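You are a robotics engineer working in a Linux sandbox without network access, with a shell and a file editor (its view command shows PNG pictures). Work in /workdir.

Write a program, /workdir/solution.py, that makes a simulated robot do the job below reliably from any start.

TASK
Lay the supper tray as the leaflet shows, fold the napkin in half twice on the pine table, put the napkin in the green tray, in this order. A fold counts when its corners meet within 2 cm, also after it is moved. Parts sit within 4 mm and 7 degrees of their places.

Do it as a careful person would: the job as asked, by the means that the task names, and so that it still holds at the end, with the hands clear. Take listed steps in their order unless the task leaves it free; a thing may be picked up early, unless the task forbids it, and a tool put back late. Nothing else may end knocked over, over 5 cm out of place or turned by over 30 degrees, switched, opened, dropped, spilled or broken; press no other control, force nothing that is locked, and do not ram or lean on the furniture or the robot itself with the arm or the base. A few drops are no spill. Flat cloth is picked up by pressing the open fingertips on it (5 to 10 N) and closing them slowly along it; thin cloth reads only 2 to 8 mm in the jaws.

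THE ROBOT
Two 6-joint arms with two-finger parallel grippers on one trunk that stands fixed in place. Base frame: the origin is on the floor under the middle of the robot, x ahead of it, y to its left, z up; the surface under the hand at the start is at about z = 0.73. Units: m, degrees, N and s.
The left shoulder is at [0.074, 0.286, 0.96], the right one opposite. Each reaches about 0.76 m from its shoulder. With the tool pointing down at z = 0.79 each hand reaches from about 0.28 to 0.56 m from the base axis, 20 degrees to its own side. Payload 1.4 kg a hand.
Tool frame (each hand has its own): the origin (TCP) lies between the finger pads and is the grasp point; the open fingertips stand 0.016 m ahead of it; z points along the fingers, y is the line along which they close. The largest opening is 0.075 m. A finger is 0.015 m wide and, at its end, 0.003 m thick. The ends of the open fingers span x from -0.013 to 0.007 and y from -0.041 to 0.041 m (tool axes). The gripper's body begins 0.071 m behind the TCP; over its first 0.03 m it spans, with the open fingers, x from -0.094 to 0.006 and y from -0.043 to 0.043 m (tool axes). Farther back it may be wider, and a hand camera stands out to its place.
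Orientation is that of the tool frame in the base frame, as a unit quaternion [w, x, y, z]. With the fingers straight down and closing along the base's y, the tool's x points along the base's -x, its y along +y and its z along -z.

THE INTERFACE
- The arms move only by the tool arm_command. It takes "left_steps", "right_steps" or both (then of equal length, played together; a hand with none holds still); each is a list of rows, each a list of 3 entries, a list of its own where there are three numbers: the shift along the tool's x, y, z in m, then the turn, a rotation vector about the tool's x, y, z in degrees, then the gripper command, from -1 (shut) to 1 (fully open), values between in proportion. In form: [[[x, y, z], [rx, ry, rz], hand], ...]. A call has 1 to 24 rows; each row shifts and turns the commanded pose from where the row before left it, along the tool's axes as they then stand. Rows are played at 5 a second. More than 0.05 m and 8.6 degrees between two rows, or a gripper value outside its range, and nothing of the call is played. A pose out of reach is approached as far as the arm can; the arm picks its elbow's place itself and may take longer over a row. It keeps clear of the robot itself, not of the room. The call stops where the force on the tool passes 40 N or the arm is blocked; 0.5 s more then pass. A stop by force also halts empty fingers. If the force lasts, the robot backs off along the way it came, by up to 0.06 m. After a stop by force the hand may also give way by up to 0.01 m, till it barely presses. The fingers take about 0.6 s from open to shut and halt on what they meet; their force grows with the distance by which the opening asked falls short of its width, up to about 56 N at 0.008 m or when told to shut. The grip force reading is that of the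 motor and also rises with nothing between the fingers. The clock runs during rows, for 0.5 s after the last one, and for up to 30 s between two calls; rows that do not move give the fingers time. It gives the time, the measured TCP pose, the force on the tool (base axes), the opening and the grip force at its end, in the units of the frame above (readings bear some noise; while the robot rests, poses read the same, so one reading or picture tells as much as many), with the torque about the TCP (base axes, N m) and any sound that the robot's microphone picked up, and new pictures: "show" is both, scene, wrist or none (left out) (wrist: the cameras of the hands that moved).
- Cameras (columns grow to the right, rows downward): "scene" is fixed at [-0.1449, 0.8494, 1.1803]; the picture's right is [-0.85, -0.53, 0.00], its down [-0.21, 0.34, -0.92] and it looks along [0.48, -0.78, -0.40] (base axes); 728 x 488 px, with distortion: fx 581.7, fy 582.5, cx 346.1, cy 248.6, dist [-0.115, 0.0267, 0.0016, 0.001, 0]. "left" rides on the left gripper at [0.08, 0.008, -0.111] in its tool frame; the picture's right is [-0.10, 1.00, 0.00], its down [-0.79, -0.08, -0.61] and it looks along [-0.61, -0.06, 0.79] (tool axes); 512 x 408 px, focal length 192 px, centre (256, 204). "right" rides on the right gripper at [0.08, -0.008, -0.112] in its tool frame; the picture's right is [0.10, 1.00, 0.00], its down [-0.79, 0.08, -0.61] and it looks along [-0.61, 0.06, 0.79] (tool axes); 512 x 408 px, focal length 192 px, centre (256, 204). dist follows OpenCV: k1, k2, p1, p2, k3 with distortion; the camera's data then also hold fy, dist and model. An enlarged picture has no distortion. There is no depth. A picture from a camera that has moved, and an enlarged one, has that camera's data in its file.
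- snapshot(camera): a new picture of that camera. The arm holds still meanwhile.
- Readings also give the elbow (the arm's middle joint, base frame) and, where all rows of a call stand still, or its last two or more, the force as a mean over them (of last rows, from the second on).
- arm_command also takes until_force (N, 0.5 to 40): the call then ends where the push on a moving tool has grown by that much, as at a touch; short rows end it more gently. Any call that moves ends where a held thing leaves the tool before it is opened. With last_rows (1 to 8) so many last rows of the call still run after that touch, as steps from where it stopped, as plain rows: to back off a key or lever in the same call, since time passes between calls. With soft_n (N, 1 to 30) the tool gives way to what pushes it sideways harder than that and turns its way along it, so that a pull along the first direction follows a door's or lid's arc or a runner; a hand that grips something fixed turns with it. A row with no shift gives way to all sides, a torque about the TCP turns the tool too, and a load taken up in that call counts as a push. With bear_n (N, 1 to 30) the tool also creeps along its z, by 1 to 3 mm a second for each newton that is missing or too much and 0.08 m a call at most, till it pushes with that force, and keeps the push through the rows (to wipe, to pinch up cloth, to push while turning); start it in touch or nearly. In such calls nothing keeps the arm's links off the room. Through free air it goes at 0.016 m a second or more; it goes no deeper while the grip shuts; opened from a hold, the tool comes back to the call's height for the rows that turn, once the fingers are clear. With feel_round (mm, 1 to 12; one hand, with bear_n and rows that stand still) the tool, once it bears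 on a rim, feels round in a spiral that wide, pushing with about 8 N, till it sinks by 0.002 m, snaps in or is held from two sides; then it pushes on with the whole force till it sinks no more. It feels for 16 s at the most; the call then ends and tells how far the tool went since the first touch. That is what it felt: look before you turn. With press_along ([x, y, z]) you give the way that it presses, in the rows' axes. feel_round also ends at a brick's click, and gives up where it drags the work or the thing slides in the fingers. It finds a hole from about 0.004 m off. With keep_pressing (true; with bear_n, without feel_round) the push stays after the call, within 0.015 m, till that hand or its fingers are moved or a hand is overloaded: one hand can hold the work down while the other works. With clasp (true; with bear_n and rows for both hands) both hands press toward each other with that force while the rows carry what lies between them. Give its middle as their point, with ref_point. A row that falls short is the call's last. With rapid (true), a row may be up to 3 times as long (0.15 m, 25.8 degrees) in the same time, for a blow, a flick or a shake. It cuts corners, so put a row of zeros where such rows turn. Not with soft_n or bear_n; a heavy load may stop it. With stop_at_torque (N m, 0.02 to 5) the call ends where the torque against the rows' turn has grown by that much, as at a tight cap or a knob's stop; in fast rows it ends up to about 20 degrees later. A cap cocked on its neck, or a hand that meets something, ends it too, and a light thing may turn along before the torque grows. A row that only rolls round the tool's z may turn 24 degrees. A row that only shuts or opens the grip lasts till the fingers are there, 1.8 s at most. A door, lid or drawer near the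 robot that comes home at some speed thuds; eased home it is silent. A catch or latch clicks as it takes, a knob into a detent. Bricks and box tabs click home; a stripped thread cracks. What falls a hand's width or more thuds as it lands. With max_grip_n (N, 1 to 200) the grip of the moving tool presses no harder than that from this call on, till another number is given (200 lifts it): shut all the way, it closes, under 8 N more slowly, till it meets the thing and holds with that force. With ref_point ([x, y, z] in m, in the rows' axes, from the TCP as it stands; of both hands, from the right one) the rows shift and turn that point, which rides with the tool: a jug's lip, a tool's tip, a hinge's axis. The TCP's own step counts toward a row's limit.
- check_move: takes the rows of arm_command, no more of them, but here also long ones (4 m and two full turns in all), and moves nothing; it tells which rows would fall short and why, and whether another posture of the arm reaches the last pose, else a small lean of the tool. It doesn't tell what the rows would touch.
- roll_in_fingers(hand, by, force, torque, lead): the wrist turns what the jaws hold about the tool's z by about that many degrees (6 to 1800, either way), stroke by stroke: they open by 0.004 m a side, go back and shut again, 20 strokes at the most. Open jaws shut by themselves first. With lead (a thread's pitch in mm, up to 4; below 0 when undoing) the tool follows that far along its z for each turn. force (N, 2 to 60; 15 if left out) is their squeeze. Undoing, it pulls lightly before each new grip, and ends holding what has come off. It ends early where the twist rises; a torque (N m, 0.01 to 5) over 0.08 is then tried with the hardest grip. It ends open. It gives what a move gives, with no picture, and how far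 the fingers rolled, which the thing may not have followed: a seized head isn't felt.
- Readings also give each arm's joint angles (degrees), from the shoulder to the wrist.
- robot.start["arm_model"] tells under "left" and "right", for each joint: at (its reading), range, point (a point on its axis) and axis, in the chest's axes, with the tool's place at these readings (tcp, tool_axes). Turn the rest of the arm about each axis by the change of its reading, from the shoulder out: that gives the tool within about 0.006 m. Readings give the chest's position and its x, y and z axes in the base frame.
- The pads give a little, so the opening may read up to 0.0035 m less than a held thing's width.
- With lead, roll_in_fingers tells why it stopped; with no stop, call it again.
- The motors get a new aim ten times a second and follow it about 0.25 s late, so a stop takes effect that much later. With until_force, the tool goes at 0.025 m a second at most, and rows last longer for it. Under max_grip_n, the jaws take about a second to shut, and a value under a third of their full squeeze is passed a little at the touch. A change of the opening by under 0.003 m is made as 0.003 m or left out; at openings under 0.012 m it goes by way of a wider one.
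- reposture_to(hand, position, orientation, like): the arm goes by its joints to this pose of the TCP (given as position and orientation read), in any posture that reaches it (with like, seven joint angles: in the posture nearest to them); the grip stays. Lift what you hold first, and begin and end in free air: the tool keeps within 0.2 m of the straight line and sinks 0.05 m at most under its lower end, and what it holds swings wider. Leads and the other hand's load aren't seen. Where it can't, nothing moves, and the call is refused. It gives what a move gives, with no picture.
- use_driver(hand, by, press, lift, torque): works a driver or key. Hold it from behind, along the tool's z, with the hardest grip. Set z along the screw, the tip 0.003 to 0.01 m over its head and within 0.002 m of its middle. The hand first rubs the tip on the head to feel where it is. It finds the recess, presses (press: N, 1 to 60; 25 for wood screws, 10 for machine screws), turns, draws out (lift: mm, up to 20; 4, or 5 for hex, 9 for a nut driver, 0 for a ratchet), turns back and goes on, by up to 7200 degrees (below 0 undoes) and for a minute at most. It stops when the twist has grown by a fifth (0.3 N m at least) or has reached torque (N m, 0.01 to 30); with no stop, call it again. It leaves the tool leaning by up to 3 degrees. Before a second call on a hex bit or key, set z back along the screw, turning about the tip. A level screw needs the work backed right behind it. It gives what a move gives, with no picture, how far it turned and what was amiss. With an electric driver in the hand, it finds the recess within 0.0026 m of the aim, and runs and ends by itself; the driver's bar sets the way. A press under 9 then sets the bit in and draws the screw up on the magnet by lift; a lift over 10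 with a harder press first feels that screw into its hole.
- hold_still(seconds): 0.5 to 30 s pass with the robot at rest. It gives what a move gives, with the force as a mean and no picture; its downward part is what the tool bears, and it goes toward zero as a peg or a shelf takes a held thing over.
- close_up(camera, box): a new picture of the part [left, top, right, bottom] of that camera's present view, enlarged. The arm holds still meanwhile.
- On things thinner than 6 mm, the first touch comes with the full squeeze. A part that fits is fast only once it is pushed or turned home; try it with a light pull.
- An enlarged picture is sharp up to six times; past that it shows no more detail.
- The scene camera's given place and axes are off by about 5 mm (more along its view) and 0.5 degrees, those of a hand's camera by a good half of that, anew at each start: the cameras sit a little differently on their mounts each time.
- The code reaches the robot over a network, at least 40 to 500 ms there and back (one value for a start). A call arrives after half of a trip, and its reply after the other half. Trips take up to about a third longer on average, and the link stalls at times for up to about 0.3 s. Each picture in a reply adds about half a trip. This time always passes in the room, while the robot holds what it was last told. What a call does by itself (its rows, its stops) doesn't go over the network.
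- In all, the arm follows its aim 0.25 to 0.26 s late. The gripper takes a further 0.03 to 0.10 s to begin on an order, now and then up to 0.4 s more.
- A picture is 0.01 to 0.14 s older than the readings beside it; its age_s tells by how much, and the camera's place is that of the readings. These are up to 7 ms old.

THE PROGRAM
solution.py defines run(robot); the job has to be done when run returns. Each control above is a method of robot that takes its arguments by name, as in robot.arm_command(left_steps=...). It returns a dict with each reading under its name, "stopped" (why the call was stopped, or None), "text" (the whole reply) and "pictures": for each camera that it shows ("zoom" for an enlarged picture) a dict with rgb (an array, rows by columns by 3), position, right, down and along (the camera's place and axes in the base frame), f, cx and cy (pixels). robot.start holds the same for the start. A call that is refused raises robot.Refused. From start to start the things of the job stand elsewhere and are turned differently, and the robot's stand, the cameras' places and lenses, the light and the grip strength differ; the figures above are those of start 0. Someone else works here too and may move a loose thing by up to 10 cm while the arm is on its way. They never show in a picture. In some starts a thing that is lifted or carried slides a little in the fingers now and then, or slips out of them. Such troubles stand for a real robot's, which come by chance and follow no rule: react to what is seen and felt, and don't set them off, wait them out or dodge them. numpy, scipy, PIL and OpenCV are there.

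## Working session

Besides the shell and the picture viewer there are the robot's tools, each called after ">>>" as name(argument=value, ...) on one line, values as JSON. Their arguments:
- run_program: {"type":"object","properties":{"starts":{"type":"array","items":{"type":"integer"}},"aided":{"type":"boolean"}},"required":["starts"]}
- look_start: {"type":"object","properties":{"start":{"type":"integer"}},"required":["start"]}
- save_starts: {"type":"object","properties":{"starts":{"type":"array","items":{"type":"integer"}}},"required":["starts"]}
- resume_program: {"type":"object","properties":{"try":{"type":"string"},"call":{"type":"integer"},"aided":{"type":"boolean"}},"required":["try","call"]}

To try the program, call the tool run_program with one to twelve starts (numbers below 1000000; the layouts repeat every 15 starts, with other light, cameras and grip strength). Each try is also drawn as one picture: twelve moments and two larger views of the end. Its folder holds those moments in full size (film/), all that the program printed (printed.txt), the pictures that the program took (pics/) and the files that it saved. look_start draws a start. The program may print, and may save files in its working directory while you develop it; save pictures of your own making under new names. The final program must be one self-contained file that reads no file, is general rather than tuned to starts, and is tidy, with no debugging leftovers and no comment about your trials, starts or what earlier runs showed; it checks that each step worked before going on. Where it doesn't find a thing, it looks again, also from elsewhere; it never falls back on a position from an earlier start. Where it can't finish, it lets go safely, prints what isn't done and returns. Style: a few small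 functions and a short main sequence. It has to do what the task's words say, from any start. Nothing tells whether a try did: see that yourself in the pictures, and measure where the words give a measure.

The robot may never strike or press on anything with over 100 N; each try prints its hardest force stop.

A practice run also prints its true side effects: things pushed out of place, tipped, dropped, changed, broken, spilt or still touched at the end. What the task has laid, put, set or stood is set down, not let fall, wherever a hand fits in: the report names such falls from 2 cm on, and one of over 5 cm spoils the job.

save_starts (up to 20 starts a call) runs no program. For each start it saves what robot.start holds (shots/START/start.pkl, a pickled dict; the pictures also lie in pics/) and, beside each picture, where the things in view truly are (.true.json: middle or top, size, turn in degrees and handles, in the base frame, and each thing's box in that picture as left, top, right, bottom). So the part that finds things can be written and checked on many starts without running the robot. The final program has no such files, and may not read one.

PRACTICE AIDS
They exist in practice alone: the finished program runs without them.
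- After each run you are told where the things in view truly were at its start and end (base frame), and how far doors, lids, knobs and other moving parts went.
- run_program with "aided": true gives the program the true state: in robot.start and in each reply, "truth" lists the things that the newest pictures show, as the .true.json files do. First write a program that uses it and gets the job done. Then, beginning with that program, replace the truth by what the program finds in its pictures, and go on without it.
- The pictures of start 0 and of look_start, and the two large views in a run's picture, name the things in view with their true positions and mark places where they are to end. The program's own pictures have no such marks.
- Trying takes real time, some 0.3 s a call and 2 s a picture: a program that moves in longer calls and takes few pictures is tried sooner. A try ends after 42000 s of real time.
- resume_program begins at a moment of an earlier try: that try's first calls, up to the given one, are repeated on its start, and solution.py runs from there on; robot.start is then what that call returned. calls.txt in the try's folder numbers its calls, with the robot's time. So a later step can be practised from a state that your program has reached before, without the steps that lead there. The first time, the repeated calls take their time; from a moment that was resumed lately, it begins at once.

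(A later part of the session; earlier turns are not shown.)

```bash
cd /workdir; cat src/g_laying.py; cat dev/t119.py
```

```text
# ---------------------------------------------------------------- laying the tray

def holds(name):
    """Ways to hold a thing, as the tilt and the tool's pose in the thing's frame."""
    if name in STICKS:
        return [(tilt, tips_at(np.array([0, -0.017, -0.002]), pointing(90, tilt))) for tilt in (0, -10, 10)]
    vessel, tilts = VESSELS[name], (0, 10, 20, 30, 35, 40, 45, 50)
    if 2 * vessel.radius < WIDE:
        return [(tilt, pose((-0.002, 0, 0.7 * vessel.height + 0.006), pointing(0, tilt))) for tilt in tilts]
    return [(tilt, tips_at(np.array([0.0002 * tilt - 0.005, side * (vessel.radius - 0.005), vessel.height - 0.015]),
                           pointing(0, tilt, -11 * side))) for side in (1, -1) for tilt in tilts]


def plan_grip(arm, name, opening):
    """The tool's poses, in the thing's frame, to take it where it is and to put it on its place."""
    estimate, plans = arm.estimate, []
    # A vessel may be turned about its upright; a chopstick rolls about its length to suit the jaws.
    angles = np.arange(-135, 136, 15) if name in VESSELS else np.arange(0, 41, 5)
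    spins = [pose(rotation=turn(np.radians(angle) * np.eye(3)[2 if name in VESSELS else 1])) for angle in angles]
    ends = level(estimate.where(name)), place_of(estimate, name)
    hands = hand_points(opening), hand_points(OPENINGS[name][2])

    def cost(tool, hand):
        gap = clearance(estimate, apply(tool, hand), name)
        room = min(arm.room(tool), arm.room(shifted(tool, HOVER * UP))) if gap > 0.003 else -1
        return 0.01 / min(gap, 0.02) + 8 / min(room, 35) if room > 2 else np.inf

    @functools.cache
    def free(end, spin, hold):
        tool = ends[end] @ spins[spin] @ holds(name)[hold][1]
        return allowed(arm, [shifted(tool, (-0.003, 0, HOVER)), tool], opening)

    turning = np.abs(np.subtract.outer(angles, angles)) / 300 if name in VESSELS else np.add.outer(angles, angles) / 30
    for k, (tilt, hold) in enumerate(holds(name)):
        costs = np.add.outer(*([cost(end @ spin @ hold, hand) for spin in spins] for end, hand in zip(ends, hands)))
        plans += [(costs[i, j] + turning[i, j] + abs(tilt) / 50, i, j, k)
                  for i, j in np.argwhere(np.isfinite(costs)) if abs(angles[i] - angles[j]) < 170]
    for _, i, j, k in sorted(plans):
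        if free(0, i, k) and free(1, j, k):
            TRACE("plan", name, round(_, 2), "tilt", holds(name)[k][0], "spins", angles[i], angles[j])  # DEV
            return spins[i] @ holds(name)[k][1], spins[j] @ holds(name)[k][1]
    raise Failed(f"the {name} can't be reached")


def pick_up(arm, name, hold, opening):
    """Close in on a thing, looking once more just before the fingers reach it, and take it; the hold it got."""
    estimate = arm.estimate

    def above(height):
        return shifted(level(estimate.where(name)) @ hold, height * UP)

    travel(arm, above(HOVER), opening)
    look(arm)
    for heights in ([0.03], [0.012, 0.0]):
        if not measure(arm, name, level(estimate.where(name)), 0.55):    # part of a rim may not stand out
            raise Failed(f"the {name} is no longer there")
        for height in heights:
            steer({arm: above(height)})
    TRACE("picture", arm, name)  # DEV
    if np.linalg.norm(difference(arm.tool(), above(0))[:3]) > 0.006:
        raise Failed(f"the fingers did not get round the {name}")
    grip([arm], 0.0, 4, max_grip_n=30)
    if not holding(arm):
        raise Failed(f"the fingers missed the {name}")
    # The shutting jaws bring the thing to their middle.
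    aside = np.linalg.inv(arm.tool())[1] @ above(0)[:, 3]
    return np.linalg.inv(estimate.where(name)) @ arm.tool() @ pose((0, aside, 0))


def set_down(arm, name, hold):
    """Carry a thing to its place, see how it lies in the fingers, and lower it till it all but touches."""
    estimate = arm.estimate
    points = np.r_[hand_points(arm.opening), apply(np.linalg.inv(hold), BODIES[name])]
    path = plan_way(arm, arm.tool(), place_of(estimate, name) @ hold, points, (0.026, 0.045, 0.08), name)
    move({arm: path[:1]}, step=0.008)
    move({arm: path[1:]}, step=0.02)
    for heights in ([0.02, 0.015], [0.011, 0.007, 0.003, 0]):
        view = look(arm)
        if not holding(arm):
            raise Failed(f"the {name} slipped out of the fingers")
        if "tray" not in view.trays and find_tray(view, "tray", False):
            return set_down(arm, name, hold)
        if measure(arm, name, arm.tool() @ np.linalg.inv(hold)):
            hold = np.linalg.inv(estimate.where(name)) @ arm.tool()
        TRACE("error", arm, name)  # DEV
        for height in heights:
            steer({arm: shifted(place_of(estimate, name) @ hold, height * UP)})
    TRACE("picture", arm, name)  # DEV
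    grip([arm], max(OPENINGS[name][2], arm.opening + 0.0033), 2)
    steer({arm: shifted(arm.tool(), HOVER * UP)})


def let_go(arm):
    """Lower what the hand holds till it touches down, open the fingers and raise the hand."""
    if holding(arm):
        for _ in range(3):
            grip([arm], 0.0, 20, bear_n=3)
        grip([arm], min(WIDE, arm.opening + 0.012), 2)
    if arm.tool()[2, 3] < CLEAR:
        play({arm: [(shifted(arm.aim, height * UP), arm.asked) for height in np.linspace(0.01, 0.06, 6)]})


def in_place(estimate, name, within, across=1.0):
    """Whether a thing sits on its place; of a chopstick's offset across its length only that share counts."""
    off = np.linalg.inv(place_of(estimate, name)) @ estimate.where(name)
    TRACE("off", name, np.round(off[:3, 3] * 1e3, 1), round(lean_of(off), 1))  # DEV
    if name in VESSELS:    # a vessel that stands level near its ring stands in it
        return np.linalg.norm(off[:3, 3]) < 0.005 and lean_of(off) < 3.5
    return np.hypot(across * off[0, 3], off[1, 3]) < within and abs(yaw_of(off[:3, 0])) < 4


def lay(arm, name, seen=False):
    """Put a thing on its place, trying again till it is seen to sit there."""
    estimate = arm.estimate
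    for tries in range(7):
        if not seen:
            search(arm, [name])
        if in_place(estimate, name, min(0.003 + 0.0003 * tries, 0.004)):
            return
        beside = name in STICKS and np.linalg.norm(difference(estimate.where(name), place_of(estimate, name))[:3]) < 0.04
        opening = OPENINGS[name][2 if beside else 0]
        try:
            grip([arm], opening, 2)    # how near the hand may come to the robot's body depends on it
            take, put = plan_grip(arm, name, opening)
            set_down(arm, name, put @ np.linalg.inv(take) @ pick_up(arm, name, take, opening))
            look(arm)
            seen = measure(arm, name, place_of(estimate, name))
        except Failed as trouble:
            print(f"Trying the {name} again: {trouble}")
            let_go(arm)
            seen = False
    raise Failed(f"the {name} is not in its place")


def square_sticks(arm):
    """Close the jaws loosely round both chopsticks, as laying the second one pushes the first aside."""
    middle = np.mean([place_of(arm.estimate, name) for name in STICKS], axis=0)
    apart = min(abs(difference(*map(arm.estimate.where, STICKS))[:3] @ middle[:3, 0]), 0.0115)
    grip([arm], 0.034, 2)
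    for roll in range(0, 26, 5):
        target = middle @ tips_at(np.array([0.0006, -0.005, -0.004 - 0.00015 * roll]), pointing(90, 0, roll))
        if allowed(arm, [shifted(target, (-0.003, 0, HOVER)), target], arm.asked):
            travel(arm, shifted(target, 0.03 * UP), arm.asked)
            look(arm)
            for height in (0.012, 0.005, 0, 0, 0):
                steer({arm: shifted(target, height * UP)})
                aside = abs(difference(arm.tool(), target)[:3] @ middle[:3, 0])
                if not height and aside < 0.001:
                    break
            TRACE("NOTE squeeze", round(apart * 1e3, 1), round(aside * 1e3, 1))  # DEV
            grip([arm], apart + 0.0065 + aside, 3)
            TRACE("tips", arm)  # DEV
            grip([arm], 0.03, 2)
            return steer({arm: shifted(target, HOVER * UP)})


def misplaced(arm, within):
    """Look over the tray: the things that are not in their places."""
    estimate = arm.estimate
    travel(arm, estimate.where("tray") @ lookout(0.012, -0.007, 0.18, 25, 0), WIDE)
    look(arm)
    for name in [name for name in PLACES if not measure(arm, name, place_of(estimate, name))]:
        search(arm, [name])
    return [name for name in PLACES if not in_place(estimate, name, within)]


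from off import *
VERB[0]=False
import re
t=open('/workdir/runs/079_start290/out.txt').read()
i=int(re.findall(r'^#(\d+)',t[:t.index("can't be reached")],re.M)[-1]); log=load('079_start290'); arms=at_call(log,i); a=arms['right']; e=a.estimate
print(arm_str(a), e.get('tea cup')[:3], e.get('leaflet')[:3], e.get('wall'))
cup=level(e.where('tea cup')); v=VESSELS['tea cup']; yaw=yaw_of(cup[:3,3]-a.chain.points[0])
for tilt in (45,50,55,60,65,70,75,80):
    out=[]
    for back,up in ((0,0),(.012,.005)):
        T=cup@flat_pose(0,0,0,yaw)@pose((-0.002-back,0,0.7*v.height+.006+up),pointing(0,tilt)); H=apply(T,hand_points(.075))
        j,m=a.joints_for(T)
        out.append('room %5.1f hover %5.1f elbow %4.0f low %3.0f clear %3.0f'%(a.room(T),a.room(shifted(T,HOVER*UP)),np.degrees(j[2]),(H[:,2].min()-TABLE)*1e3,clearance(e,H,'tea cup')*1e3))
    print(tilt,' | '.join(out))
```

```bash
cd /workdir; cat src/a_base.py src/b_models.py
```

```text
"""Lay the supper tray, fold the napkin twice and put it in the green tray.

The arms' readings are several degrees off, so each picture of a known thing
also refines a model of each arm's errors. All poses are 4 x 4 matrices in the
base frame, and are true poses unless they are called readings.
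"""
import contextlib
import functools
import itertools
from collections import namedtuple

import cv2
import numpy as np
from scipy import ndimage, signal
from scipy.spatial.transform import Rotation

TABLE = 0.73
HANDS = ("left", "right")
WIDE = 0.075    # largest opening of the jaws
TIP = 0.016     # how far the fingertips stand ahead of the TCP
STRETCHED = np.radians(25)    # with less bend in its elbow an arm no longer follows well
AHEAD, LEFT, UP = np.eye(3)


class Failed(Exception):
    """A step of the job could not be done."""


# ---------------------------------------------------------------- geometry

def unit(v):
    return v / np.maximum(np.linalg.norm(v, axis=-1, keepdims=True), 1e-12)


def turn(rotvec):
    return cv2.Rodrigues(np.array(rotvec, float))[0]


def turn_of(rotation):
    return Rotation.from_matrix(rotation).as_rotvec()


def pose(position=(0, 0, 0), rotation=np.eye(3)):
    result = np.eye(4)
    result[:3, :3], result[:3, 3] = rotation, position
    return result


def flat_pose(x, y, z=TABLE, yaw=0.0):
    return pose((x, y, z), turn(UP * np.radians(yaw)))


def yaw_of(direction):
    return np.degrees(np.arctan2(direction[1], direction[0]))


def level(frame):
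    return flat_pose(*frame[:3, 3], yaw_of(frame[:3, 0]))


def lean_of(frame):
    return np.degrees(np.arccos(np.clip(frame[2, 2], -1, 1)))


def apply(frame, points):
    return np.asarray(points) @ frame[:3, :3].T + frame[:3, 3]


def shifted(frame, by):
    return pose(frame[:3, 3] + by, frame[:3, :3])


def difference(a, b):
    """The shift and the turn, in base axes, that lead from pose a to pose b."""
    return np.r_[b[:3, 3] - a[:3, 3], turn_of(b[:3, :3] @ a[:3, :3].T)]


def advanced(frame, by):
    return pose(frame[:3, 3] + by[:3], turn(by[3:]) @ frame[:3, :3])


def pointing(yaw, tilt=0.0, roll=0.0):
    """Tool axes with the fingers leaning from straight down: by tilt toward yaw, by roll to the left of it."""
    return Rotation.from_euler("ZXY", [yaw, roll, 180 - tilt], degrees=True).as_matrix()


def tips_at(point, rotation):
    return pose(point - TIP * rotation[:, 2], rotation)


def finger_at(point, rotation, side, opening):
    """The tool's pose when the tip of the finger on that side is at the point."""
    return tips_at(point - rotation[:, 1] * np.sign(rotation[:, 1] @ side) * opening / 2, rotation)


def leaned(rotation, toward, degrees):
    return turn(np.cross(toward, UP) * np.radians(degrees)) @ rotation


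def circle(radius, count=48):
    angles = np.linspace(0, 2 * np.pi, count, endpoint=False)
    return radius * np.c_[np.cos(angles), np.sin(angles), np.zeros(count)]


class Chain:
    """Kinematics of one arm; joint angles are in radians."""

    def __init__(self, model, chest):
        self.used = [j for j, axis in enumerate(model["axis"]) if any(axis)]
        self.axes = unit(np.array(model["axis"])[self.used])
        self.points = np.array(model["point"])[self.used] + chest
        self.home = np.radians(model["at"])[self.used]
        self.limits = np.radians(model["range"])[self.used]
        self.tool = pose(model["tcp"] + chest, turn(turn_of(np.transpose(model["tool_axes"]))))

    def forward(self, joints):
        """The tool's pose and its Jacobian."""
        frame, axes, points = np.eye(4), [], []
        for axis, point, angle in zip(self.axes, self.points, joints - self.home):
            axes.append(frame[:3, :3] @ axis)
            points.append(apply(frame, point))
            rotation = turn(axis * angle)
            frame = frame @ pose(point - rotation @ point, rotation)
        frame = frame @ self.tool
        return frame, np.c_[np.cross(axes, frame[:3, 3] - points), axes].T

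    def inverse(self, target, joints):
        """Joint angles that come nearest to the target, and the distance left over."""
        for _ in range(25):
            frame, jacobian = self.forward(joints)
            error = difference(frame, target)
            if np.abs(error).max() < 2e-5:
                break
            step = jacobian.T @ np.linalg.solve(jacobian @ jacobian.T + 1e-5 * np.eye(6), error)
            joints = joints + step * min(1.0, 0.5 / np.abs(step).max())
            joints[2] = max(joints[2], STRETCHED - 0.15)
        return joints, np.linalg.norm(error)


class Estimate:
    """A Kalman filter over named groups of unknowns."""

    def __init__(self):
        self.mean, self.cov, self.slots = np.zeros(0), np.zeros((0, 0)), {}

    def reset(self, name, mean, sigma):
        if name not in self.slots:
            self.slots[name] = len(self.mean) + np.arange(len(sigma))
            self.mean = np.pad(self.mean, (0, len(sigma)))
            self.cov = np.pad(self.cov, (0, len(sigma)))
        self.fade(name, 0.0, sigma)
        self.mean[self.slots[name]] = mean

    def fade(self, name, kept, sigma):
        """Keep only a share of a group, and add new uncertainty to it."""
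        slot = self.slots[name]
        self.mean[slot] *= kept
        self.cov[slot] *= kept
        self.cov[:, slot] *= kept
        self.cov[slot, slot] += np.square(sigma)

    def get(self, name, mean=None):
        return (self.mean if mean is None else mean)[self.slots[name]]

    def put(self, name, frame, sigma):
        self.reset(name, np.r_[frame[:3, 3], turn_of(frame[:3, :3])], sigma)

    def where(self, name, mean=None):
        values = self.get(name, mean)
        return pose(values[:3], turn(values[3:]))

    def solve(self, residuals, names, mean, outlier):
        """A robust Gauss-Newton step from mean; the result is not yet taken over."""
        errors = residuals(mean)
        jacobian = np.zeros((len(errors), len(mean)))
        for i in np.concatenate([self.slots[name] for name in names]):
            nudged = mean.copy()
            nudged[i] += 1e-6
            jacobian[:, i] = (residuals(nudged) - errors) / 1e-6
        prior, step = np.linalg.inv(self.cov), np.zeros(len(mean))
        for scale in outlier * np.array([4, 2, 1, 1, 1]):
            weighted = jacobian.T / (1 + ((errors + jacobian @ step) / scale) ** 2) ** 2
            cov = np.linalg.inv(prior + weighted @ jacobian)
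            step = cov @ (prior @ (self.mean - mean) - weighted @ errors)
        return mean + step, (cov + cov.T) / 2

    def update(self, residuals, names, outlier):
        self.mean, self.cov = self.solve(residuals, names, self.mean, outlier)


# ---------------------------------------------------------------- what things look like

class Edge(namedtuple("Edge", "rows outward colour top_only")):
    """The outermost of some rows of points, one under the other; its colour falls off outward.

    With top_only it counts only where the topmost row is outermost.
    """

    def seen_from(self, camera):
        rays = self.rows - camera[:3, 3]
        outermost = np.arctan2(np.sum(rays * self.outward, axis=2), -rays[..., 2]).argmax(axis=0)
        points = self.rows[outermost, np.arange(len(outermost))]
        return points, np.cross(UP, self.outward), ~(self.top_only & (outermost > 0))


class Silhouette(namedtuple("Silhouette", "body cover colour")):
    """The outline of a convex body, where another one does not cover it."""

    def seen_from(self, camera):
        def flat(points):
            local = apply(np.linalg.inv(camera), points)
            return np.float32(1000 * local[:, :2] / local[:, 2:])

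        corners = self.body[cv2.convexHull(flat(self.body), clockwise=True, returnPoints=False).ravel()]
        points = np.concatenate([np.linspace(a, b, 1 + int(np.linalg.norm(b - a) / 0.004), endpoint=False)
                                 for a, b in zip(corners, np.roll(corners, -1, axis=0))])
        ways, cover = np.roll(points, -1, axis=0) - points, cv2.convexHull(flat(self.cover))
        shown = [cv2.pointPolygonTest(cover, point.tolist(), True) < -5 for point in flat(points + ways / 2)]
        return points + ways / 2, unit(ways), np.array(shown)


PINE_WARMTH, PINE_TINT, PINE_LIGHT = 0.39, 0.04, 115
CONTRAST = {
    "red": lambda r, g, b: r - 1.6 * g + 0.45 * b,
    "gold": lambda r, g, b: g - 0.6 * b,
    "green": lambda r, g, b: (1.5 * g - r - 0.5 * b) * 70 / (g + 60),
    "celadon": lambda r, g, b: 1.6 * g - r,
    "navy": lambda r, g, b: b - r,
    "white": lambda r, g, b: np.minimum(r, b),
}


def lathed(profile):
    return np.concatenate([circle(radius) + z * UP for radius, z in profile])


def round_edge(profile, colour, top_only=False, centre=(0, 0), sense=1):
    return Edge(lathed(profile).reshape(len(profile), -1, 3) + (*centre, 0), sense * circle(1.0), colour, top_only)


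def straight_edges(corners, heights, colour, trim, top_only=False):
    """The sides of an anticlockwise polygon, without its corners."""
    corners, edges = np.pad(corners, ((0, 0), (0, 1))), []
    for a, b in zip(corners, np.roll(corners, -1, axis=0)):
        along, count = unit(b - a), max(6, int(np.linalg.norm(b - a) / 0.008))
        rows = np.array([np.linspace(a + trim * along, b - trim * along, count) + z * UP for z in heights])
        edges.append(Edge(rows, np.tile(np.cross(along, UP), (count, 1)), colour, top_only))
    return edges


def rectangle(x, y):
    return np.array([(x, y), (-x, y), (-x, -y), (x, -y)])


TRAY_HALF, TRAY_FLOOR, REST_TOP = (0.085, 0.1375), 0.005, 0.0195
GREEN_HALF, GREEN_FLOOR, GREEN_RIM = 0.105, 0.005, 0.030
STICK_HALF, STICK_THICK, STAND_TOP = 0.106, 0.007, 0.0135
NAPKIN, CLOTH = 0.322, 0.0013

# What stands in the hands' way: half its ground plan, its height, and how much it leans back.
Box = namedtuple("Box", "half height slope")
BOXES = {
    "tray": Box(TRAY_HALF, 0.012, 0),
    "green tray": Box((GREEN_HALF, GREEN_HALF), GREEN_RIM, 0),
    "stand": Box((0.032, 0.095), 0.02, 0),
    "leaflet": Box((0.09, 0.21), 0.27, 0.7),
}

# The rim's radius and height, the same for points down the wall, and the radius of the foot.
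Vessel = namedtuple("Vessel", "radius height wall foot colour")
VESSELS = {
    "rice bowl": Vessel(0.0497, 0.0545, [(0.0497, 0.0545), (0.043, 0.023)], 0.0243, "white"),
    "relish dish": Vessel(0.0287, 0.0265, [(0.0265, 0.0265), (0.0287, 0.0255), (0.0273, 0.013)], 0.0182, "green"),
    "tea cup": Vessel(0.0267, 0.0575, [(0.0267, 0.0575), (0.0255, 0.02), (0.0248, 0.014)], 0.0201, "navy"),
}
FOOT, RING = 0.006, 0.0043    # the height of the feet, and how far outside them the tray's gold rings run
STICKS = ("first chopstick", "second chopstick")

# The leaflet's steps, as places in the tray's frame: x away from the diner, y to the diner's left.
PLACES = {
    "rice bowl": (0.0225, 0.078, TRAY_FLOOR),
    "relish dish": (0.030, -0.018, TRAY_FLOOR),
    "tea cup": (0.030, -0.094, TRAY_FLOOR),
    "first chopstick": (-0.0615, 0, REST_TOP + STICK_THICK / 2),
    "second chopstick": (-0.05, 0, REST_TOP + STICK_THICK / 2),
}
# The jaws' opening before a thing is taken, while it is held, and to let it go.
OPENINGS = {"rice bowl": (0.03, 0.005, 0.02), "relish dish": (WIDE, 0.057, 0.068),
            "tea cup": (WIDE, 0.053, 0.066), **dict.fromkeys(STICKS, (0.018, 0.006, 0.0095))}

STICK_PLAN = rectangle(0.003, STICK_HALF) * [(0.8, 1), (0.8, 1), (1.17, 1), (1.17, 1)]
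# A chopstick's outline, and that of its top alone for when its sides are in the shade. The third edge is the thick end.
STICK_OUTLINES = [straight_edges(STICK_PLAN, heights, "white", 0.001) for heights in ((0.003, -0.003), (0.003,))]
BODIES = {**{name: lathed([*v.wall, (v.foot, 0)]) for name, v in VESSELS.items()},
          **dict.fromkeys(STICKS, np.concatenate([side.rows[0] for side in STICK_OUTLINES[0]]))}
EDGES = {
    # The vessels are known by their rims alone, as their glossy walls mirror what they stand on.
    "rice bowl": [round_edge([VESSELS["rice bowl"][:2]], "white")],
    "relish dish": [round_edge([VESSELS["relish dish"][:2]], "celadon")],
    "tea cup": [round_edge([(0.0267, 0.0575), (0.0255, 0.013)], "navy", True),
                round_edge([(0.0235, 0.0575)], "navy", sense=-1)],
    "tray": straight_edges(rectangle(*TRAY_HALF), (0.013, 0.004), "red", 0.016)
    + [round_edge([(v.foot + RING + sense * 0.002, z) for z in (0.010, TRAY_FLOOR)], "gold", True, PLACES[name][:2], sense)
       for name, v in VESSELS.items() for sense in (1, -1)],
    "green tray": straight_edges(rectangle(GREEN_HALF, GREEN_HALF), (GREEN_RIM, 0), "green", 0.02, True),
}


def held_edges(name):
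    """A vessel in the hand shows from the side, so all of its outline is used."""
    vessel = VESSELS[name]
    body, foot = (lathed([*part, (vessel.foot, FOOT)]) for part in (vessel.wall, [(vessel.foot, 0)]))
    return [Silhouette(body, foot, vessel.colour), Silhouette(foot, body, vessel.colour), *EDGES[name][1:]]


# Convex pieces of the gripper in the tool's frame; a finger's y counts from its inner face.
FINGER = [
    [(0.006, 0, TIP), (0.006, 0.003, TIP), (-0.009, 0, TIP), (-0.009, 0.003, TIP),
     (0.006, 0, -0.056), (0.006, 0.022, -0.056), (-0.05, 0, -0.056), (-0.05, 0.022, -0.056)],
    [(-0.009, 0, TIP), (-0.094, 0, -0.05), (-0.094, 0.008, -0.056), (0, 0, -0.056), (0, 0.02, -0.056)],
]
PALM = list(itertools.product((-0.09, 0.006), (-0.05, 0.05), (-0.056, -0.1)))
WRIST = [list(itertools.product((0.0, 0.1), (-0.025, 0.025), (-0.1, -0.135))),
         list(itertools.product((-0.09, 0.0), (-0.045, 0.045), (-0.1, -0.2)))]
FINGER_END = np.array([(0.005, 0.0077, -0.012), (0.006, 0.0027, 0.015), (0.006, 0.0002, TIP),
                       (-0.008, 0.0002, TIP), (-0.02, 0.0002, 0.004)])


def gripper_pieces(opening):
    return [(np.array(piece) + [0, opening / 2, 0]) * [1, side, 1]
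            for piece in FINGER for side in (1, -1)] + [np.array(PALM)]
```

```bash
cd /workdir; cat src/d_moving.py src/e_survey.py src/h_touch.py src/k_main.py
```

```text
# ---------------------------------------------------------------- moving

PLAY = np.radians(0.45)    # how far a joint at rest may lag behind its command


def row(begin, end, opening):
    step = np.linalg.inv(begin) @ end
    return [step[:3, 3].tolist(), np.degrees(turn_of(step[:3, :3])).tolist(),
            float(np.clip(2 * opening / WIDE - 1, -1, 1))]


def allowed(arm, path, opening):
    """Whether the arm can pass through these poses, with a little to spare toward the robot's body."""
    if min(map(arm.room, path)) < 1:
        return False
    readings = [arm.aim] + [arm.reading_for(shifted(target, (-0.005, 0, 0))) for target in path]
    steps = [row(a, b, opening) for a, b in zip(readings, readings[1:])]
    return "fall short" not in arm.robot.check_move(**{arm.hand + "_steps": steps})["text"]


def play(rows, show="none", **options):
    """Send each arm's rows of (reading, opening); the reply to the last call."""
    count = max(map(len, rows.values()))
    for first in range(0, count, 24):
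        steps = {}
        for arm, own in rows.items():
            for reading, arm.asked in own[first:first + 24]:
                reading = arm.drawn_in(reading)
                steps.setdefault(arm.hand + "_steps", []).append(row(arm.aim, reading, arm.asked))
                arm.aim = reading
        reply = arm.robot.arm_command(**steps, show=show if first + 24 >= count else "none", **options)
        reply["stopped"] = reply["stopped"] or next((key for key in reply if "out of reach" in key), None)
        for arm in rows:
            arm.read(reply)
            jacobian = arm.chain.forward(arm.joints)[1]
            lag = np.clip(np.linalg.pinv(jacobian) @ difference(arm.reading, arm.aim), -PLAY, PLAY)
            if reply["stopped"]:
                arm.aim, arm.load = arm.reading, 0.0
            elif not arm.load:
                arm.aim = advanced(arm.reading, jacobian @ lag)
        if reply["stopped"]:
            break
    return reply


def move(paths, step=0.03, opening=None, **options):
    """Lead each arm through its poses, the arms in step with each other; the opening is for the last leg."""
    rows, stations = {arm: [(arm.aim, None)] for arm in paths}, list(zip(*paths.values()))
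    for targets in stations:
        for arm, target in zip(paths, targets):
            arm.check_reach(target)
        legs = {arm: (rows[arm][-1][0], difference(rows[arm][-1][0], arm.reading_for(target)))
                for arm, target in zip(paths, targets)}
        count = 1 + int(max(max(np.linalg.norm(way[:3]) / step, np.linalg.norm(way[3:]) / 0.14)
                            for _, way in legs.values()))
        for arm, (begin, way) in legs.items():
            jaws = opening if opening is not None and targets is stations[-1] else arm.asked
            rows[arm] += [(advanced(begin, way * (i + 1) / count), jaws) for i in range(count)]
    settling = 3 if "show" in options else 0    # a picture is older than its readings
    reply = play({arm: own[1:] + settling * own[-1:] for arm, own in rows.items()}, **options)
    if reply["stopped"] and "until_force" not in options:
        raise Failed(f"a move was stopped: {reply['stopped']}")
    return reply


def grip(arms, opening, count=1, **options):
    return play({arm: [(arm.aim, value) for value in np.linspace(arm.asked, opening, count + 1)[1:]]
                 for arm in arms}, **options)


def holding(arm):
    return arm.asked < 0.001 < arm.opening


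def steer(targets):
    """A short move, reckoned from where the hands have got to, which makes up for the joints' friction."""
    errors = {arm: difference(arm.tool(), target) for arm, target in targets.items()}
    count = 1 + int(max(np.linalg.norm(error * [1, 1, 1, 0.1, 0.1, 0.1]) for error in errors.values()) / 0.007)
    reply = play({arm: [(advanced(arm.aim, error * (i + 1) / count), arm.asked) for i in range(count)]
                  for arm, error in errors.items()})
    TRACE("steer", *[np.round(difference(t, a.tool())[:3] * 1e3, 1) for a, t in targets.items()])  # DEV
    if reply["stopped"]:
        raise Failed(f"a move was stopped: {reply['stopped']}")


def glance(arm, around=None):
    """A new picture from this hand: all of its view, or enlarged to just hold the points."""
    if around is None:
        return View(arm, arm.robot.snapshot(camera=arm.hand)["pictures"][arm.hand])
    lens = arm.robot.start["pictures"][arm.hand]
    size = np.array(lens["rgb"].shape[1::-1])
    local = apply(np.linalg.inv(arm.tool() @ arm.camera_in_tool()), around)
    pixels = lens["f"] * local[:, :2] / np.maximum(local[:, 2:], 1e-3) + [lens["cx"], lens["cy"]]
    low = np.clip(pixels.min(axis=0), 0, size - 64)
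    box = np.r_[low, np.clip(pixels.max(axis=0), low + 64, size)]
    return View(arm, arm.robot.close_up(camera=arm.hand, box=[int(v) for v in box])["pictures"]["zoom"])


# ---------------------------------------------------------------- looking round

# Poses (x, y, z, yaw, tilt, roll) of the left and the right hand, well above all that stands on the table.
LOOKOUTS = [
    ((0.33, 0.28, 0.93, 0, -5, 0), (0.30, -0.28, 0.93, 0, -5, 0)),
    ((0.38, 0.28, 0.90, 70, 5, 0), (0.36, -0.20, 0.88, -75, 10, 0)),
    ((0.35, -0.08, 0.90, -5, -5, -20), (0.45, -0.32, 0.93, 0, 0, 0)),
    ((0.40, 0.28, 0.88, -75, 15, 0), (0.38, -0.30, 0.88, 70, 15, 0)),
]
ON_TABLE = [0.05, 0.05, 1e-4, 1e-4, 1e-4, 0.2]    # how uncertain the place and the turn of a tray are at first
TRAYS = {"tray": ("red", TRAY_HALF, 0.008), "green tray": ("green", (GREEN_HALF, GREEN_HALF), 0.02)}


def lookout(x, y, z, *angles):
    return pose((x, y, z), pointing(*angles))


def find_tray(view, name, known):
    """Search the whole view for one of the trays; if its place is known, this tells the arm's errors."""
    estimate, (colour, half, height) = view.arm.estimate, TRAYS[name]
    masks = from_above(view, TABLE + height)
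    score, x, y, yaw = best_match(masks[colour], ~masks[colour], masks["seen"], [rectangle(*half)], range(-40, 45, 8))
    TRACE("find", name, np.round([score, x, y, yaw], 3))  # DEV
    if score < 0.5:
        return False
    before = estimate.mean.copy(), estimate.cov.copy(), dict(estimate.slots)
    if not known:
        estimate.put(name, flat_pose(x, y, TABLE, yaw), ON_TABLE)
    middle = view.pixels((x, y, TABLE))
    mean, _ = estimate.solve(lambda m: (view.pixels(estimate.get(name, m)[:3], view.camera(m)) - middle) / 4,
                             [view.arm.hand, name], estimate.mean, 99)
    if (known and fit(view, name, 0.014, mean=mean)) or fit(view, name, 0.025, mean=mean):
        return True
    estimate.mean, estimate.cov, estimate.slots = before
    return False


def find_wall(view):
    """Where the table ends to the right of the tray, counted from the tray's middle."""
    estimate, masks = view.arm.estimate, from_above(view)
    x, y = estimate.get("tray")[:2]
    rows, ys = np.abs(GRID[:, 0, 0] - x - 0.15) < 0.2, GRID[0, :, 1]
    bare = masks["wood"][rows].sum(axis=0) <= 0.25 * masks["seen"][rows].sum(axis=0)
    wall = ys[bare & (ys < y - TRAY_HALF[1] - 0.02)].max()
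    TRACE("wall", wall - y)  # DEV
    return wall - y


def overview(arms):
    """The colour masks of the whole table, each half as the hand above it sees it."""
    estimate = arms[0].estimate
    x = max(estimate.get("tray")[0] - 0.02, 0.27)
    y = (estimate.get("tray")[1] + estimate.get("green tray")[1]) / 2
    reply = move({arm: [lookout(x, y + 0.15 * arm.side, 1.03, -8 * arm.side, 15)] for arm in arms},
                 step=0.04, opening=WIDE, show="wrist")
    views = [View(arm, reply["pictures"][arm.hand]) for arm in arms]
    for view, (nearer, farther) in zip(views[::-1], itertools.permutations(TRAYS)):
        if not fit(view, nearer, 0.012):
            find_tray(view, nearer, False)
        fit(view, farther, 0.012)
    left, right = map(from_above, views)
    on_left = left["seen"] & ((GRID[..., 1] > y) | ~right["seen"])
    return {name: np.where(on_left, left[name], right[name]) for name in left if name != "rgb"}


def find_obstacles(estimate, masks):
    """Find the chopsticks' stand by its dark rails, and the leaflet by its lower edge."""
    ahead, left = np.moveaxis(GRID - estimate.get("tray")[:2], -1, 0)
    dark = masks["brown"] & (left > TRAY_HALF[1] + 0.01) & (ahead < 0.2)
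    rails = [rectangle(0.014, 0.06), *(rectangle(0.035, 0.006) + (0, y) for y in (-0.063, 0.063))]
    score, x, y, yaw = best_match(dark, ~dark, masks["seen"], rails, range(-40, 41, 4))
    TRACE("stand", np.round([score, x, y, yaw], 3))  # DEV
    if score > 0.25:
        estimate.put("stand", flat_pose(x, y, TABLE, yaw), [0.01] * 6)
    paper = ndimage.binary_opening(masks["white"], iterations=3) & (ahead > 0.2)
    foot = paper & np.roll(masks["wood"] | masks["cloth"], 7, axis=0)
    depth, width = BOXES["leaflet"].half
    score, x, y, yaw = best_match(foot, ~foot, masks["seen"], [rectangle(0.005, width)], range(-30, 31, 2))
    TRACE("leaflet", np.round([score, x, y, yaw], 3))  # DEV
    if score > 0.25:
        estimate.put("leaflet", flat_pose(x, y, TABLE, yaw) @ pose((depth - 0.007, 0, 0)), [0.01] * 6)


def survey(arms):
    """Look at the trays from several sides, which finds them and tells the arms' errors."""
    reply, known, walls, views = arms[0].robot.start, set(), [], {arm: [] for arm in arms}
    for poses in [None] + LOOKOUTS:
        if poses:
            reply = move({arm: [lookout(*p)] for arm, p in zip(arms, poses)}, show="wrist")
        for arm, nearest in zip(arms[::-1], TRAYS):
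            view = View(arm, reply["pictures"][arm.hand])
            views[arm].append(view)
            for name in dict.fromkeys([nearest, "tray"]):
                if (name == nearest or name in known) and find_tray(view, name, name in known):
                    known.add(name)
            if nearest == "tray" and "tray" in known:
                walls.append(find_wall(view))
    for arm in arms:
        view = View(arm, reply["pictures"][arm.hand])
        view.rgb = np.mean([v.rgb for v in views[arm]], axis=0)
        fit_fingers(view)
    if len(known) < len(TRAYS):
        raise Failed("the trays were not found")
    arm.estimate.reset("wall", arm.estimate.get("tray")[1] + np.median(walls), [0.01])
    find_obstacles(arm.estimate, overview(arms))


# ---------------------------------------------------------------- touching the cloth

STIFFNESS = np.array([80, 80, 80, 11, 10, 10])    # of the joints, in N m for each radian


def tip(arm):
    return apply(arm.tool(), (0, 0, TIP))


def bearing(arm, target, force, torque=0.0):
    """The command under which the fingertips, held up at this pose, press straight down with that force."""
    joints = arm.joints_for(target)[0]
    jacobian = arm.chain.forward(joints + arm.estimate.get(arm.hand)[:6])[1]
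    torques = jacobian.T @ np.r_[-force * UP, torque + np.cross(TIP * target[:3, 2], -force * UP)]
    return arm.chain.forward(joints + torques / STIFFNESS)[0]


def stroke(plans, **options):
    """Lead each arm through its rows of (pose, opening, downward force)."""
    for arm, plan in plans.items():
        for target, _, _ in plan:
            arm.check_reach(target)
    for arm, plan in plans.items():
        arm.load = max(arm.load, *(force for _, _, force in plan))
    reply = play({arm: [(bearing(arm, target, force), opening) for target, opening, force in plan]
                  for arm, plan in plans.items()}, **options)
    if reply["stopped"]:
        raise Failed(f"a stroke was stopped: {reply['stopped']}")
    for arm, plan in plans.items():
        arm.load = plan[-1][2]
    return reply


def feel_height(arm, height):
    """Take in that the fingertips rest this high above the table."""
    def residuals(mean):
        return (apply(arm.tool(mean=mean), (0, 0, TIP))[2:] - TABLE - height) / 0.0006
    arm.estimate.update(residuals, [arm.hand, arm.slack], 12)


def ease_of(arm, target, opening):
    """1 where the joints and the hand's body have room to spare at this pose, 0 or less where they have none."""
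    hand = hand_points(opening)
    body = apply(target, hand[hand[:, 2] < -0.03])
    gap = min(clearance(arm.estimate, body), box_gaps(arm.estimate, body, BOXES).min(), body[:, 2].min() - TABLE)
    return min(arm.room(target) / 22, gap / 0.01, 1)


def easiest(arm, choices, opening):
    """Of these choices of fingertip points and tool axes, the first that is reached about as easily as any."""
    merits = []
    for points, axes in choices:
        merits.append(min(ease_of(arm, tips_at(point, axes), opening) for point in points))
        if merits[-1] == 1:
            break
    TRACE("reaching", arm.hand, i := int(np.argmax(np.array(merits) >= 0.75 * max(merits))), round(merits[i], 2))  # DEV
    if max(merits) < 0.1:
        raise Failed("the napkin is out of reach")
    return next(choice for choice, merit in zip(choices, merits) if merit >= 0.75 * max(merits))


def reaching(arm, points, choices, opening):
    """Which of these tool axes suit all the points."""
    return easiest(arm, [(points, axes) for axes in choices], opening)[1]


def hover(targets, opening):
    """Bring the hands above these poses; what each sees from there."""
    roomy = all(arm.room(shifted(target, 0.07 * UP)) > 0 for arm, target in targets.items())
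    reply = move({arm: [shifted(target, height * UP) for height in [0.07] * roomy + [HOVER]]
                  for arm, target in targets.items()}, opening=opening, show="wrist")
    return {arm: look(arm, reply) for arm in targets}


def press(targets, force):
    """Set the fingertips down at these poses and let them bear on the table."""
    above = {arm: shifted(target, 0.022 * UP) for arm, target in targets.items()}
    for _ in range(3):
        move({arm: [above[arm]] for arm in targets}, step=0.02, max_grip_n=200)
        TRACE("NOTE above", *[np.round(difference(above[arm], arm.tool())[:3] * 1e3) for arm in targets])  # DEV
        if max(np.linalg.norm(difference(arm.tool(), above[arm])[:3]) for arm in targets) < 0.009:
            break
    else:
        raise Failed("a hand does not follow its commands")
    stages = list(zip((0.012, 0.005, 0, 0, 0, 0), np.array([0, 0, 0, 1, 2, 3]) * force / 3))
    stroke({arm: [(shifted(target, height * UP), arm.asked, load) for height, load in stages]
            for arm, target in targets.items()})
    TRACE("drift", "press", targets)  # DEV


def ease_off(targets, *heights):
    """Take the load off the fingertips, which press at these poses, and raise them."""
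    TRACE("drift", "ease", targets)  # DEV
    stroke({arm: [(target, arm.asked, arm.load / 2)]
            + [(shifted(target, height * UP), arm.asked, 0) for height in (0, *heights)]
            for arm, target in targets.items()})


def shut(arms, height, **options):
    """Shut the jaws on the gathered cloth, with the fingertips clear of the table so that they draw no more in."""
    if max(abs(tip(arm)[2] - TABLE - height) for arm in arms) > 0.0015:
        steer({arm: shifted(arm.tool(), (TABLE + height - tip(arm)[2]) * UP) for arm in arms})
    reply = grip(arms, 0.0, 3, **options)
    TRACE("HELD", [round(a.opening * 1e3, 1) for a in arms], [float(round((tip(a)[2] - TABLE) * 1e3, 1)) for a in arms])  # DEV
    return reply


def check_held(arms):
    if min(arm.opening for arm in arms) < 0.0004:
        raise Failed("the napkin is not in the fingers")


# ---------------------------------------------------------------- the job

def leave_cloth(arms):
    """Open the fingers and raise the hands that are near the table."""
    rows = {}
    for arm in arms:
        if tip(arm)[2] < CLEAR:
            arm.load, eased = 0.0, advanced(arm.aim, difference(arm.aim, arm.reading) / 2)
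            rows[arm] = [(eased, arm.asked)] + [(shifted(arm.reading, height * UP), max(arm.asked, 0.02))
                                                for height in (0.003, 0.006, 0.02, 0.04, 0.06)]
    if rows:
        play(rows)


def attempt(step, arms):
    """Do a step with the napkin, and try again if it fails."""
    for tries_left in reversed(range(4)):
        try:
            return step(arms)
        except Failed as trouble:
            leave_cloth(arms)
            if not tries_left:
                raise
            print(f"Trying again: {trouble}")


def lay_tray(arms):
    left, right = arms
    move({left: [lookout(0.33, 0.4, 0.93, 0)]})
    search(right, list(VESSELS))
    for name in VESSELS:
        lay(right, name, seen=True)
    travel(right, shifted(right.tool(), HOVER * UP), WIDE)
    expect_napkin(arms, sum(left.estimate.get(name)[:3] for name in TRAYS) / 2 + 0.12 * AHEAD)
    attempt(spread_napkin, arms)    # it may cover a chopstick
    move({left: [shifted(left.tool(), 0.05 * LEFT), lookout(0.33, 0.4, 0.93, 0)]})
    for name in STICKS:
        lay(right, name)
    for tries in range(6):
        square_sticks(right)
        wrong = misplaced(right, min(0.0034 + 0.0002 * tries, 0.004))
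        TRACE("final", right)  # DEV
        if not wrong:
            return
        for name in wrong:
            if tries % 3 == 2 or not in_place(right.estimate, name, 0.0034, across=0.5):
                lay(right, name, seen=True)
    raise Failed(f"the {wrong[0]} is not in its place")


def run(robot):
    estimate = Estimate()
    arms = [Arm(robot, hand, estimate) for hand in HANDS]
    TRACE("arms", arms)  # DEV
    undone = ["laying the tray", "the first fold", "the second fold", "putting the napkin in the green tray"]
    try:
        survey(arms)
        lay_tray(arms)
        for step in (fold_across, fold_along, put_away):
            undone.pop(0)
            attempt(step, arms)
    except (Failed, robot.Refused) as trouble:
        print(f"Not done: {', '.join(undone)} ({trouble})")
        for arm in arms:
            with contextlib.suppress(robot.Refused):
                let_go(arm)
```

```bash
cd /workdir; cat src/i_napkin.py
```

```text
# ---------------------------------------------------------------- spreading the napkin

# The napkin's corners in its own frame: far left, near left, near right, far right.
SQUARE = np.pad(rectangle(1, 1), ((0, 0), (0, 1)))


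def cloth_points(masks, frame):
    """The points that the napkin covers, in a frame that lies on it or near it."""
    blue = ndimage.binary_opening(masks["cloth"])
    patches = ndimage.label(ndimage.binary_dilation(blue, iterations=5))[0]
    nearness = np.exp(-np.sum((GRID[blue] - frame[:2, 3]) ** 2, axis=1) / 0.25 ** 2) * (masks["blue"][blue] + 0.25)
    if nearness.sum() < 100:
        raise Failed("the napkin is not in sight")
    weights = np.bincount(patches[blue], nearness)
    blue &= (weights > 0.3 * weights.max())[patches]
    striped = ndimage.binary_dilation(blue, np.ones((1, 9))) & (masks["cloth"] | masks["white"])
    return (GRID[striped] - frame[:2, 3]) @ frame[:2, :2]


def expect_napkin(arms, near):
    arms[0].estimate.reset("napkin", near, [0.1] * 3)


def find_napkin(arms):
    """The napkin's corners, and which of them lie clear of other things."""
    estimate, masks, corners = arms[0].estimate, overview(arms), []
    near = flat_pose(*estimate.get("napkin")[:2])
    near = near @ flat_pose(0, 0, 0, (cv2.minAreaRect(np.float32(cloth_points(masks, near)))[2] + 45) % 90 - 45)
    points = np.pad(cloth_points(masks, near), ((0, 0), (0, 1)))
    for way in SQUARE:
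        around = points[np.linalg.norm(points - points[np.argmax(points @ way)], axis=1) < 0.025]
        corners.append(way * ((way * around).max(axis=0) + 0.0015))    # blur rounds the corner off
    corners = apply(near, corners)
    clear = box_gaps(estimate, corners + 0.01 * UP, ["green tray", "stand"]) > 0.003
    TRACE("corners", corners, clear)  # DEV
    return corners, clear


def frame_of(corners, model, weights=(1, 1, 1, 1)):
    """The level frame in which the model's corners come nearest to these."""
    middles = [np.average(points, axis=0, weights=weights) for points in (corners, model)]
    seen, own = ((points - middle) @ (1, 1j, 0) for points, middle in zip((corners, model), middles))
    return flat_pose(*middles[0], np.angle(np.sum(weights * seen * own.conj()), deg=True)) @ pose(-middles[1])


def free_place(estimate, half, gaps, wish, strain):
    """The frame near the wish where a rectangle keeps these gaps with least strain; how much it beats the wish."""
    def cost(middles, yaw):
        total = 0.002 * np.sum((middles - wish[:2, 3]) ** 2, axis=1) + strain(middles, yaw)
        for name in gaps.keys() & estimate.slots.keys():
            other = estimate.where(name)
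            axes = np.c_[flat_pose(0, 0, 0, yaw)[:2, :2], other[:2, :2]]
            apart = np.abs((middles - other[:2, 3]) @ axes) - np.abs(axes.T @ axes) @ np.r_[half, BOXES[name].half]
            total += np.maximum(gaps[name] - apart.max(axis=1), 0) ** 2 + 9 * np.minimum(apart.max(axis=1), 0) ** 2
        return np.sqrt(total.min()), *middles[total.argmin()], yaw

    nearby = GRID[np.abs(GRID - wish[:2, 3]).max(axis=2) < 0.15]
    least, x, y, yaw = min(cost(nearby, yaw) for yaw in range(-20, 26))
    return flat_pose(x, y, TABLE, yaw), cost(wish[None, :2, 3], yaw_of(wish[:3, 0]))[0] - least


def pull(ways):
    """Press each hand's fingertips on the cloth and draw it along one of that hand's ways, from begin to end."""
    starts, shifts, force = {}, {}, 5
    for arm, own in ways.items():
        choices = [([begin, end, begin + HOVER * UP, end + HOVER * UP],
                    pointing(yaw_of(end - arm.chain.points[0]) + arm.side * aside, tilt))
                   for begin, end in own for aside in (0, 30) for tilt in (15, 5, 25, 35, 45)]
        (begin, end, *_), axes = easiest(arm, choices, 0.014)
        # The soft joints trail by some millimetres.
        starts[arm], shifts[arm] = tips_at(begin + CLOTH * UP, axes), end - begin + 0.007 * unit(end - begin)
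    shares = np.linspace(0, 1, 3 + int(max(map(np.linalg.norm, shifts.values())) / 0.008))[1:]
    hover(starts, 0.014)
    press(starts, force)
    # Going ahead before going aside clears the tray's corner.
    stroke({arm: [(shifted(starts[arm], shift * share ** np.array([0.8, 1.5, 1])), arm.asked, force)
                  for share in shares] for arm, shift in shifts.items()})
    ease_off({arm: shifted(starts[arm], shift) for arm, shift in shifts.items()}, 0.008, 0.025, HOVER)


def stretch(arms, corners, place, pair):
    """Draw a left and a right corner of the napkin to where they belong when it lies flat in this place."""
    ways = {}
    for arm, i in zip(arms, pair):
        shift = apply(place, SQUARE[i] * NAPKIN / 2) - corners[i]
        spots = [corners[i] - place[:3, :3] @ (SQUARE[i] * (inset, 0.028, 0)) for inset in (0.028, 0.05, 0.075, 0.11)]
        ways[arm] = [(spot, spot + share * shift) for share in (1, 0.6) for spot in spots]
    pull(ways)


def slide(arms, frame, place):
    """Draw the flat napkin from one place to the other."""
    ahead = (place - frame)[0, 3] > -0.005
    pull({arm: [(apply(frame, (x, y, 0)), apply(place, (x, y, 0)))
                for x in ((0.06, 0.09, 0.03, 0) if ahead else (-0.04, 0)) for y in sides]
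          for arm, sides in zip(arms, ((0.09, 0.06), (-0.13,)))})


def free_corner(arm, corner):
    """Free a corner that is caught in the green tray's wall: pinch it short, and lever the fingers against the rim."""
    foot, wide, hardest, freed = pose(corner, arm.estimate.where("green tray")[:3, :3]), 0.052, 0.0, False

    def beside_wall(gap, opening, lean=-3):    # this lean puts the load on the finger that gathers
        return foot @ finger_at(np.array([0.014, -gap, CLOTH]), leaned(pointing(0, 10), -LEFT, lean), LEFT, opening)

    hover({arm: beside_wall(0.015, wide)}, wide)
    press({arm: beside_wall(0.015, wide)}, 7)
    stroke({arm: [(beside_wall(0.011, width), width, 7 if width > 0.01 else 2)
                  for width in [*np.linspace(wide, 0.016, 8)[1:], 0.008, 0, 0]]})
    TRACE("NOTE corner", arm.opening)  # DEV
    TRACE("tips", arm)  # DEV
    for torque in np.clip(np.arange(0, 3.6, 0.2), 0.7, 3):
        lean, gap = -np.degrees(np.arcsin(arm.tool()[:3, 2] @ foot[:3, 1])), (corner - tip(arm)) @ foot[:3, 1]
        if lean > 63 or not holding(arm):
            break
        levering = bearing(arm, beside_wall(gap, 0, lean + 3), 10, -torque * foot[:3, 0])
        reply = play({arm: [(levering, 0.0)] * 2}, rapid=True)
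        felt = reply[arm.hand + "_wrist_torque"] @ foot[:3, 0]
        hardest, freed = max(hardest, felt), felt < hardest - 0.35
        TRACE("NOTE lever", torque, round(lean, 1), arm.opening, round(gap * 1e3), round(felt, 2), round((tip(arm)[2] - TABLE) * 1e3), reply['left_force'], reply['stopped'])  # DEV
        if reply["stopped"] or freed:
            break
    arm.load = 0.0
    move({arm: [shifted(arm.tool(), (0, -0.022 if freed else -0.004, 0.008))]})
    grip([arm], 0.016)
    move({arm: [shifted(beside_wall(0.06, 0), HOVER * UP)]})
    TRACE("tips", arm)  # DEV
    TRACE("caught")  # DEV


def spread_napkin(arms, rucked=False):
    """Draw the napkin flat and clear of the other things; its frame."""
    def strain(middles, yaw):
        return (0.0009 * yaw) ** 2 + 0.4 * np.maximum(middles[:, 0] - 0.552, 0) ** 2

    estimate, model, corners, caught = arms[0].estimate, SQUARE * NAPKIN / 2, np.zeros((4, 3)), False
    gaps = {"green tray": 0.018, "tray": 0.002, "stand": 0.006, "leaflet": 0.012}
    for pulls in range(10):
        before, (corners, clear) = corners, find_napkin(arms)
        frame = frame_of(corners, model, clear + 0.05)
        place, gain = free_place(estimate, model[0, :2], gaps, frame, strain)
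        touching = box_gaps(estimate, corners, ["green tray"]) < 0.003
        stayed = touching & (np.linalg.norm(corners - before, axis=1) < 0.006)
        slack, *pair = max((clear[i] * clear[j] * (np.linalg.norm(model[i] - model[j])
                                                   - np.linalg.norm(corners[i] - corners[j])), i, j)
                           for i, j in itertools.product((0, 1), (2, 3)))
        # A corner that merely lies beside the wall lets the rest of the napkin come to its place.
        caught = stayed.any() and (caught or gain + slack > 0.017)
        TRACE("NOTE spread", np.round(difference(frame, place)[[0, 1, 5]] * [1e3, 1e3, 57.3]), "gain", round(gain * 1e3), "slack", round(slack * 1e3), pair, "caught" * int(caught))  # DEV
        if caught:
            free_corner(arms[0], corners[stayed][0])
        elif slack > 0.013 + 0.002 * pulls or (rucked and not pulls):
            stretch(arms, corners, place, pair)
        elif gain > 0.01 + 0.001 * pulls or (touching & ~stayed).any():
            slide(arms, frame, place)
        else:
            return frame
        if touching.any():    # a caught corner drags the tray along
            estimate.put("green tray", estimate.where("green tray"), ON_TABLE)
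    raise Failed("the napkin does not come to lie flat and free")
```

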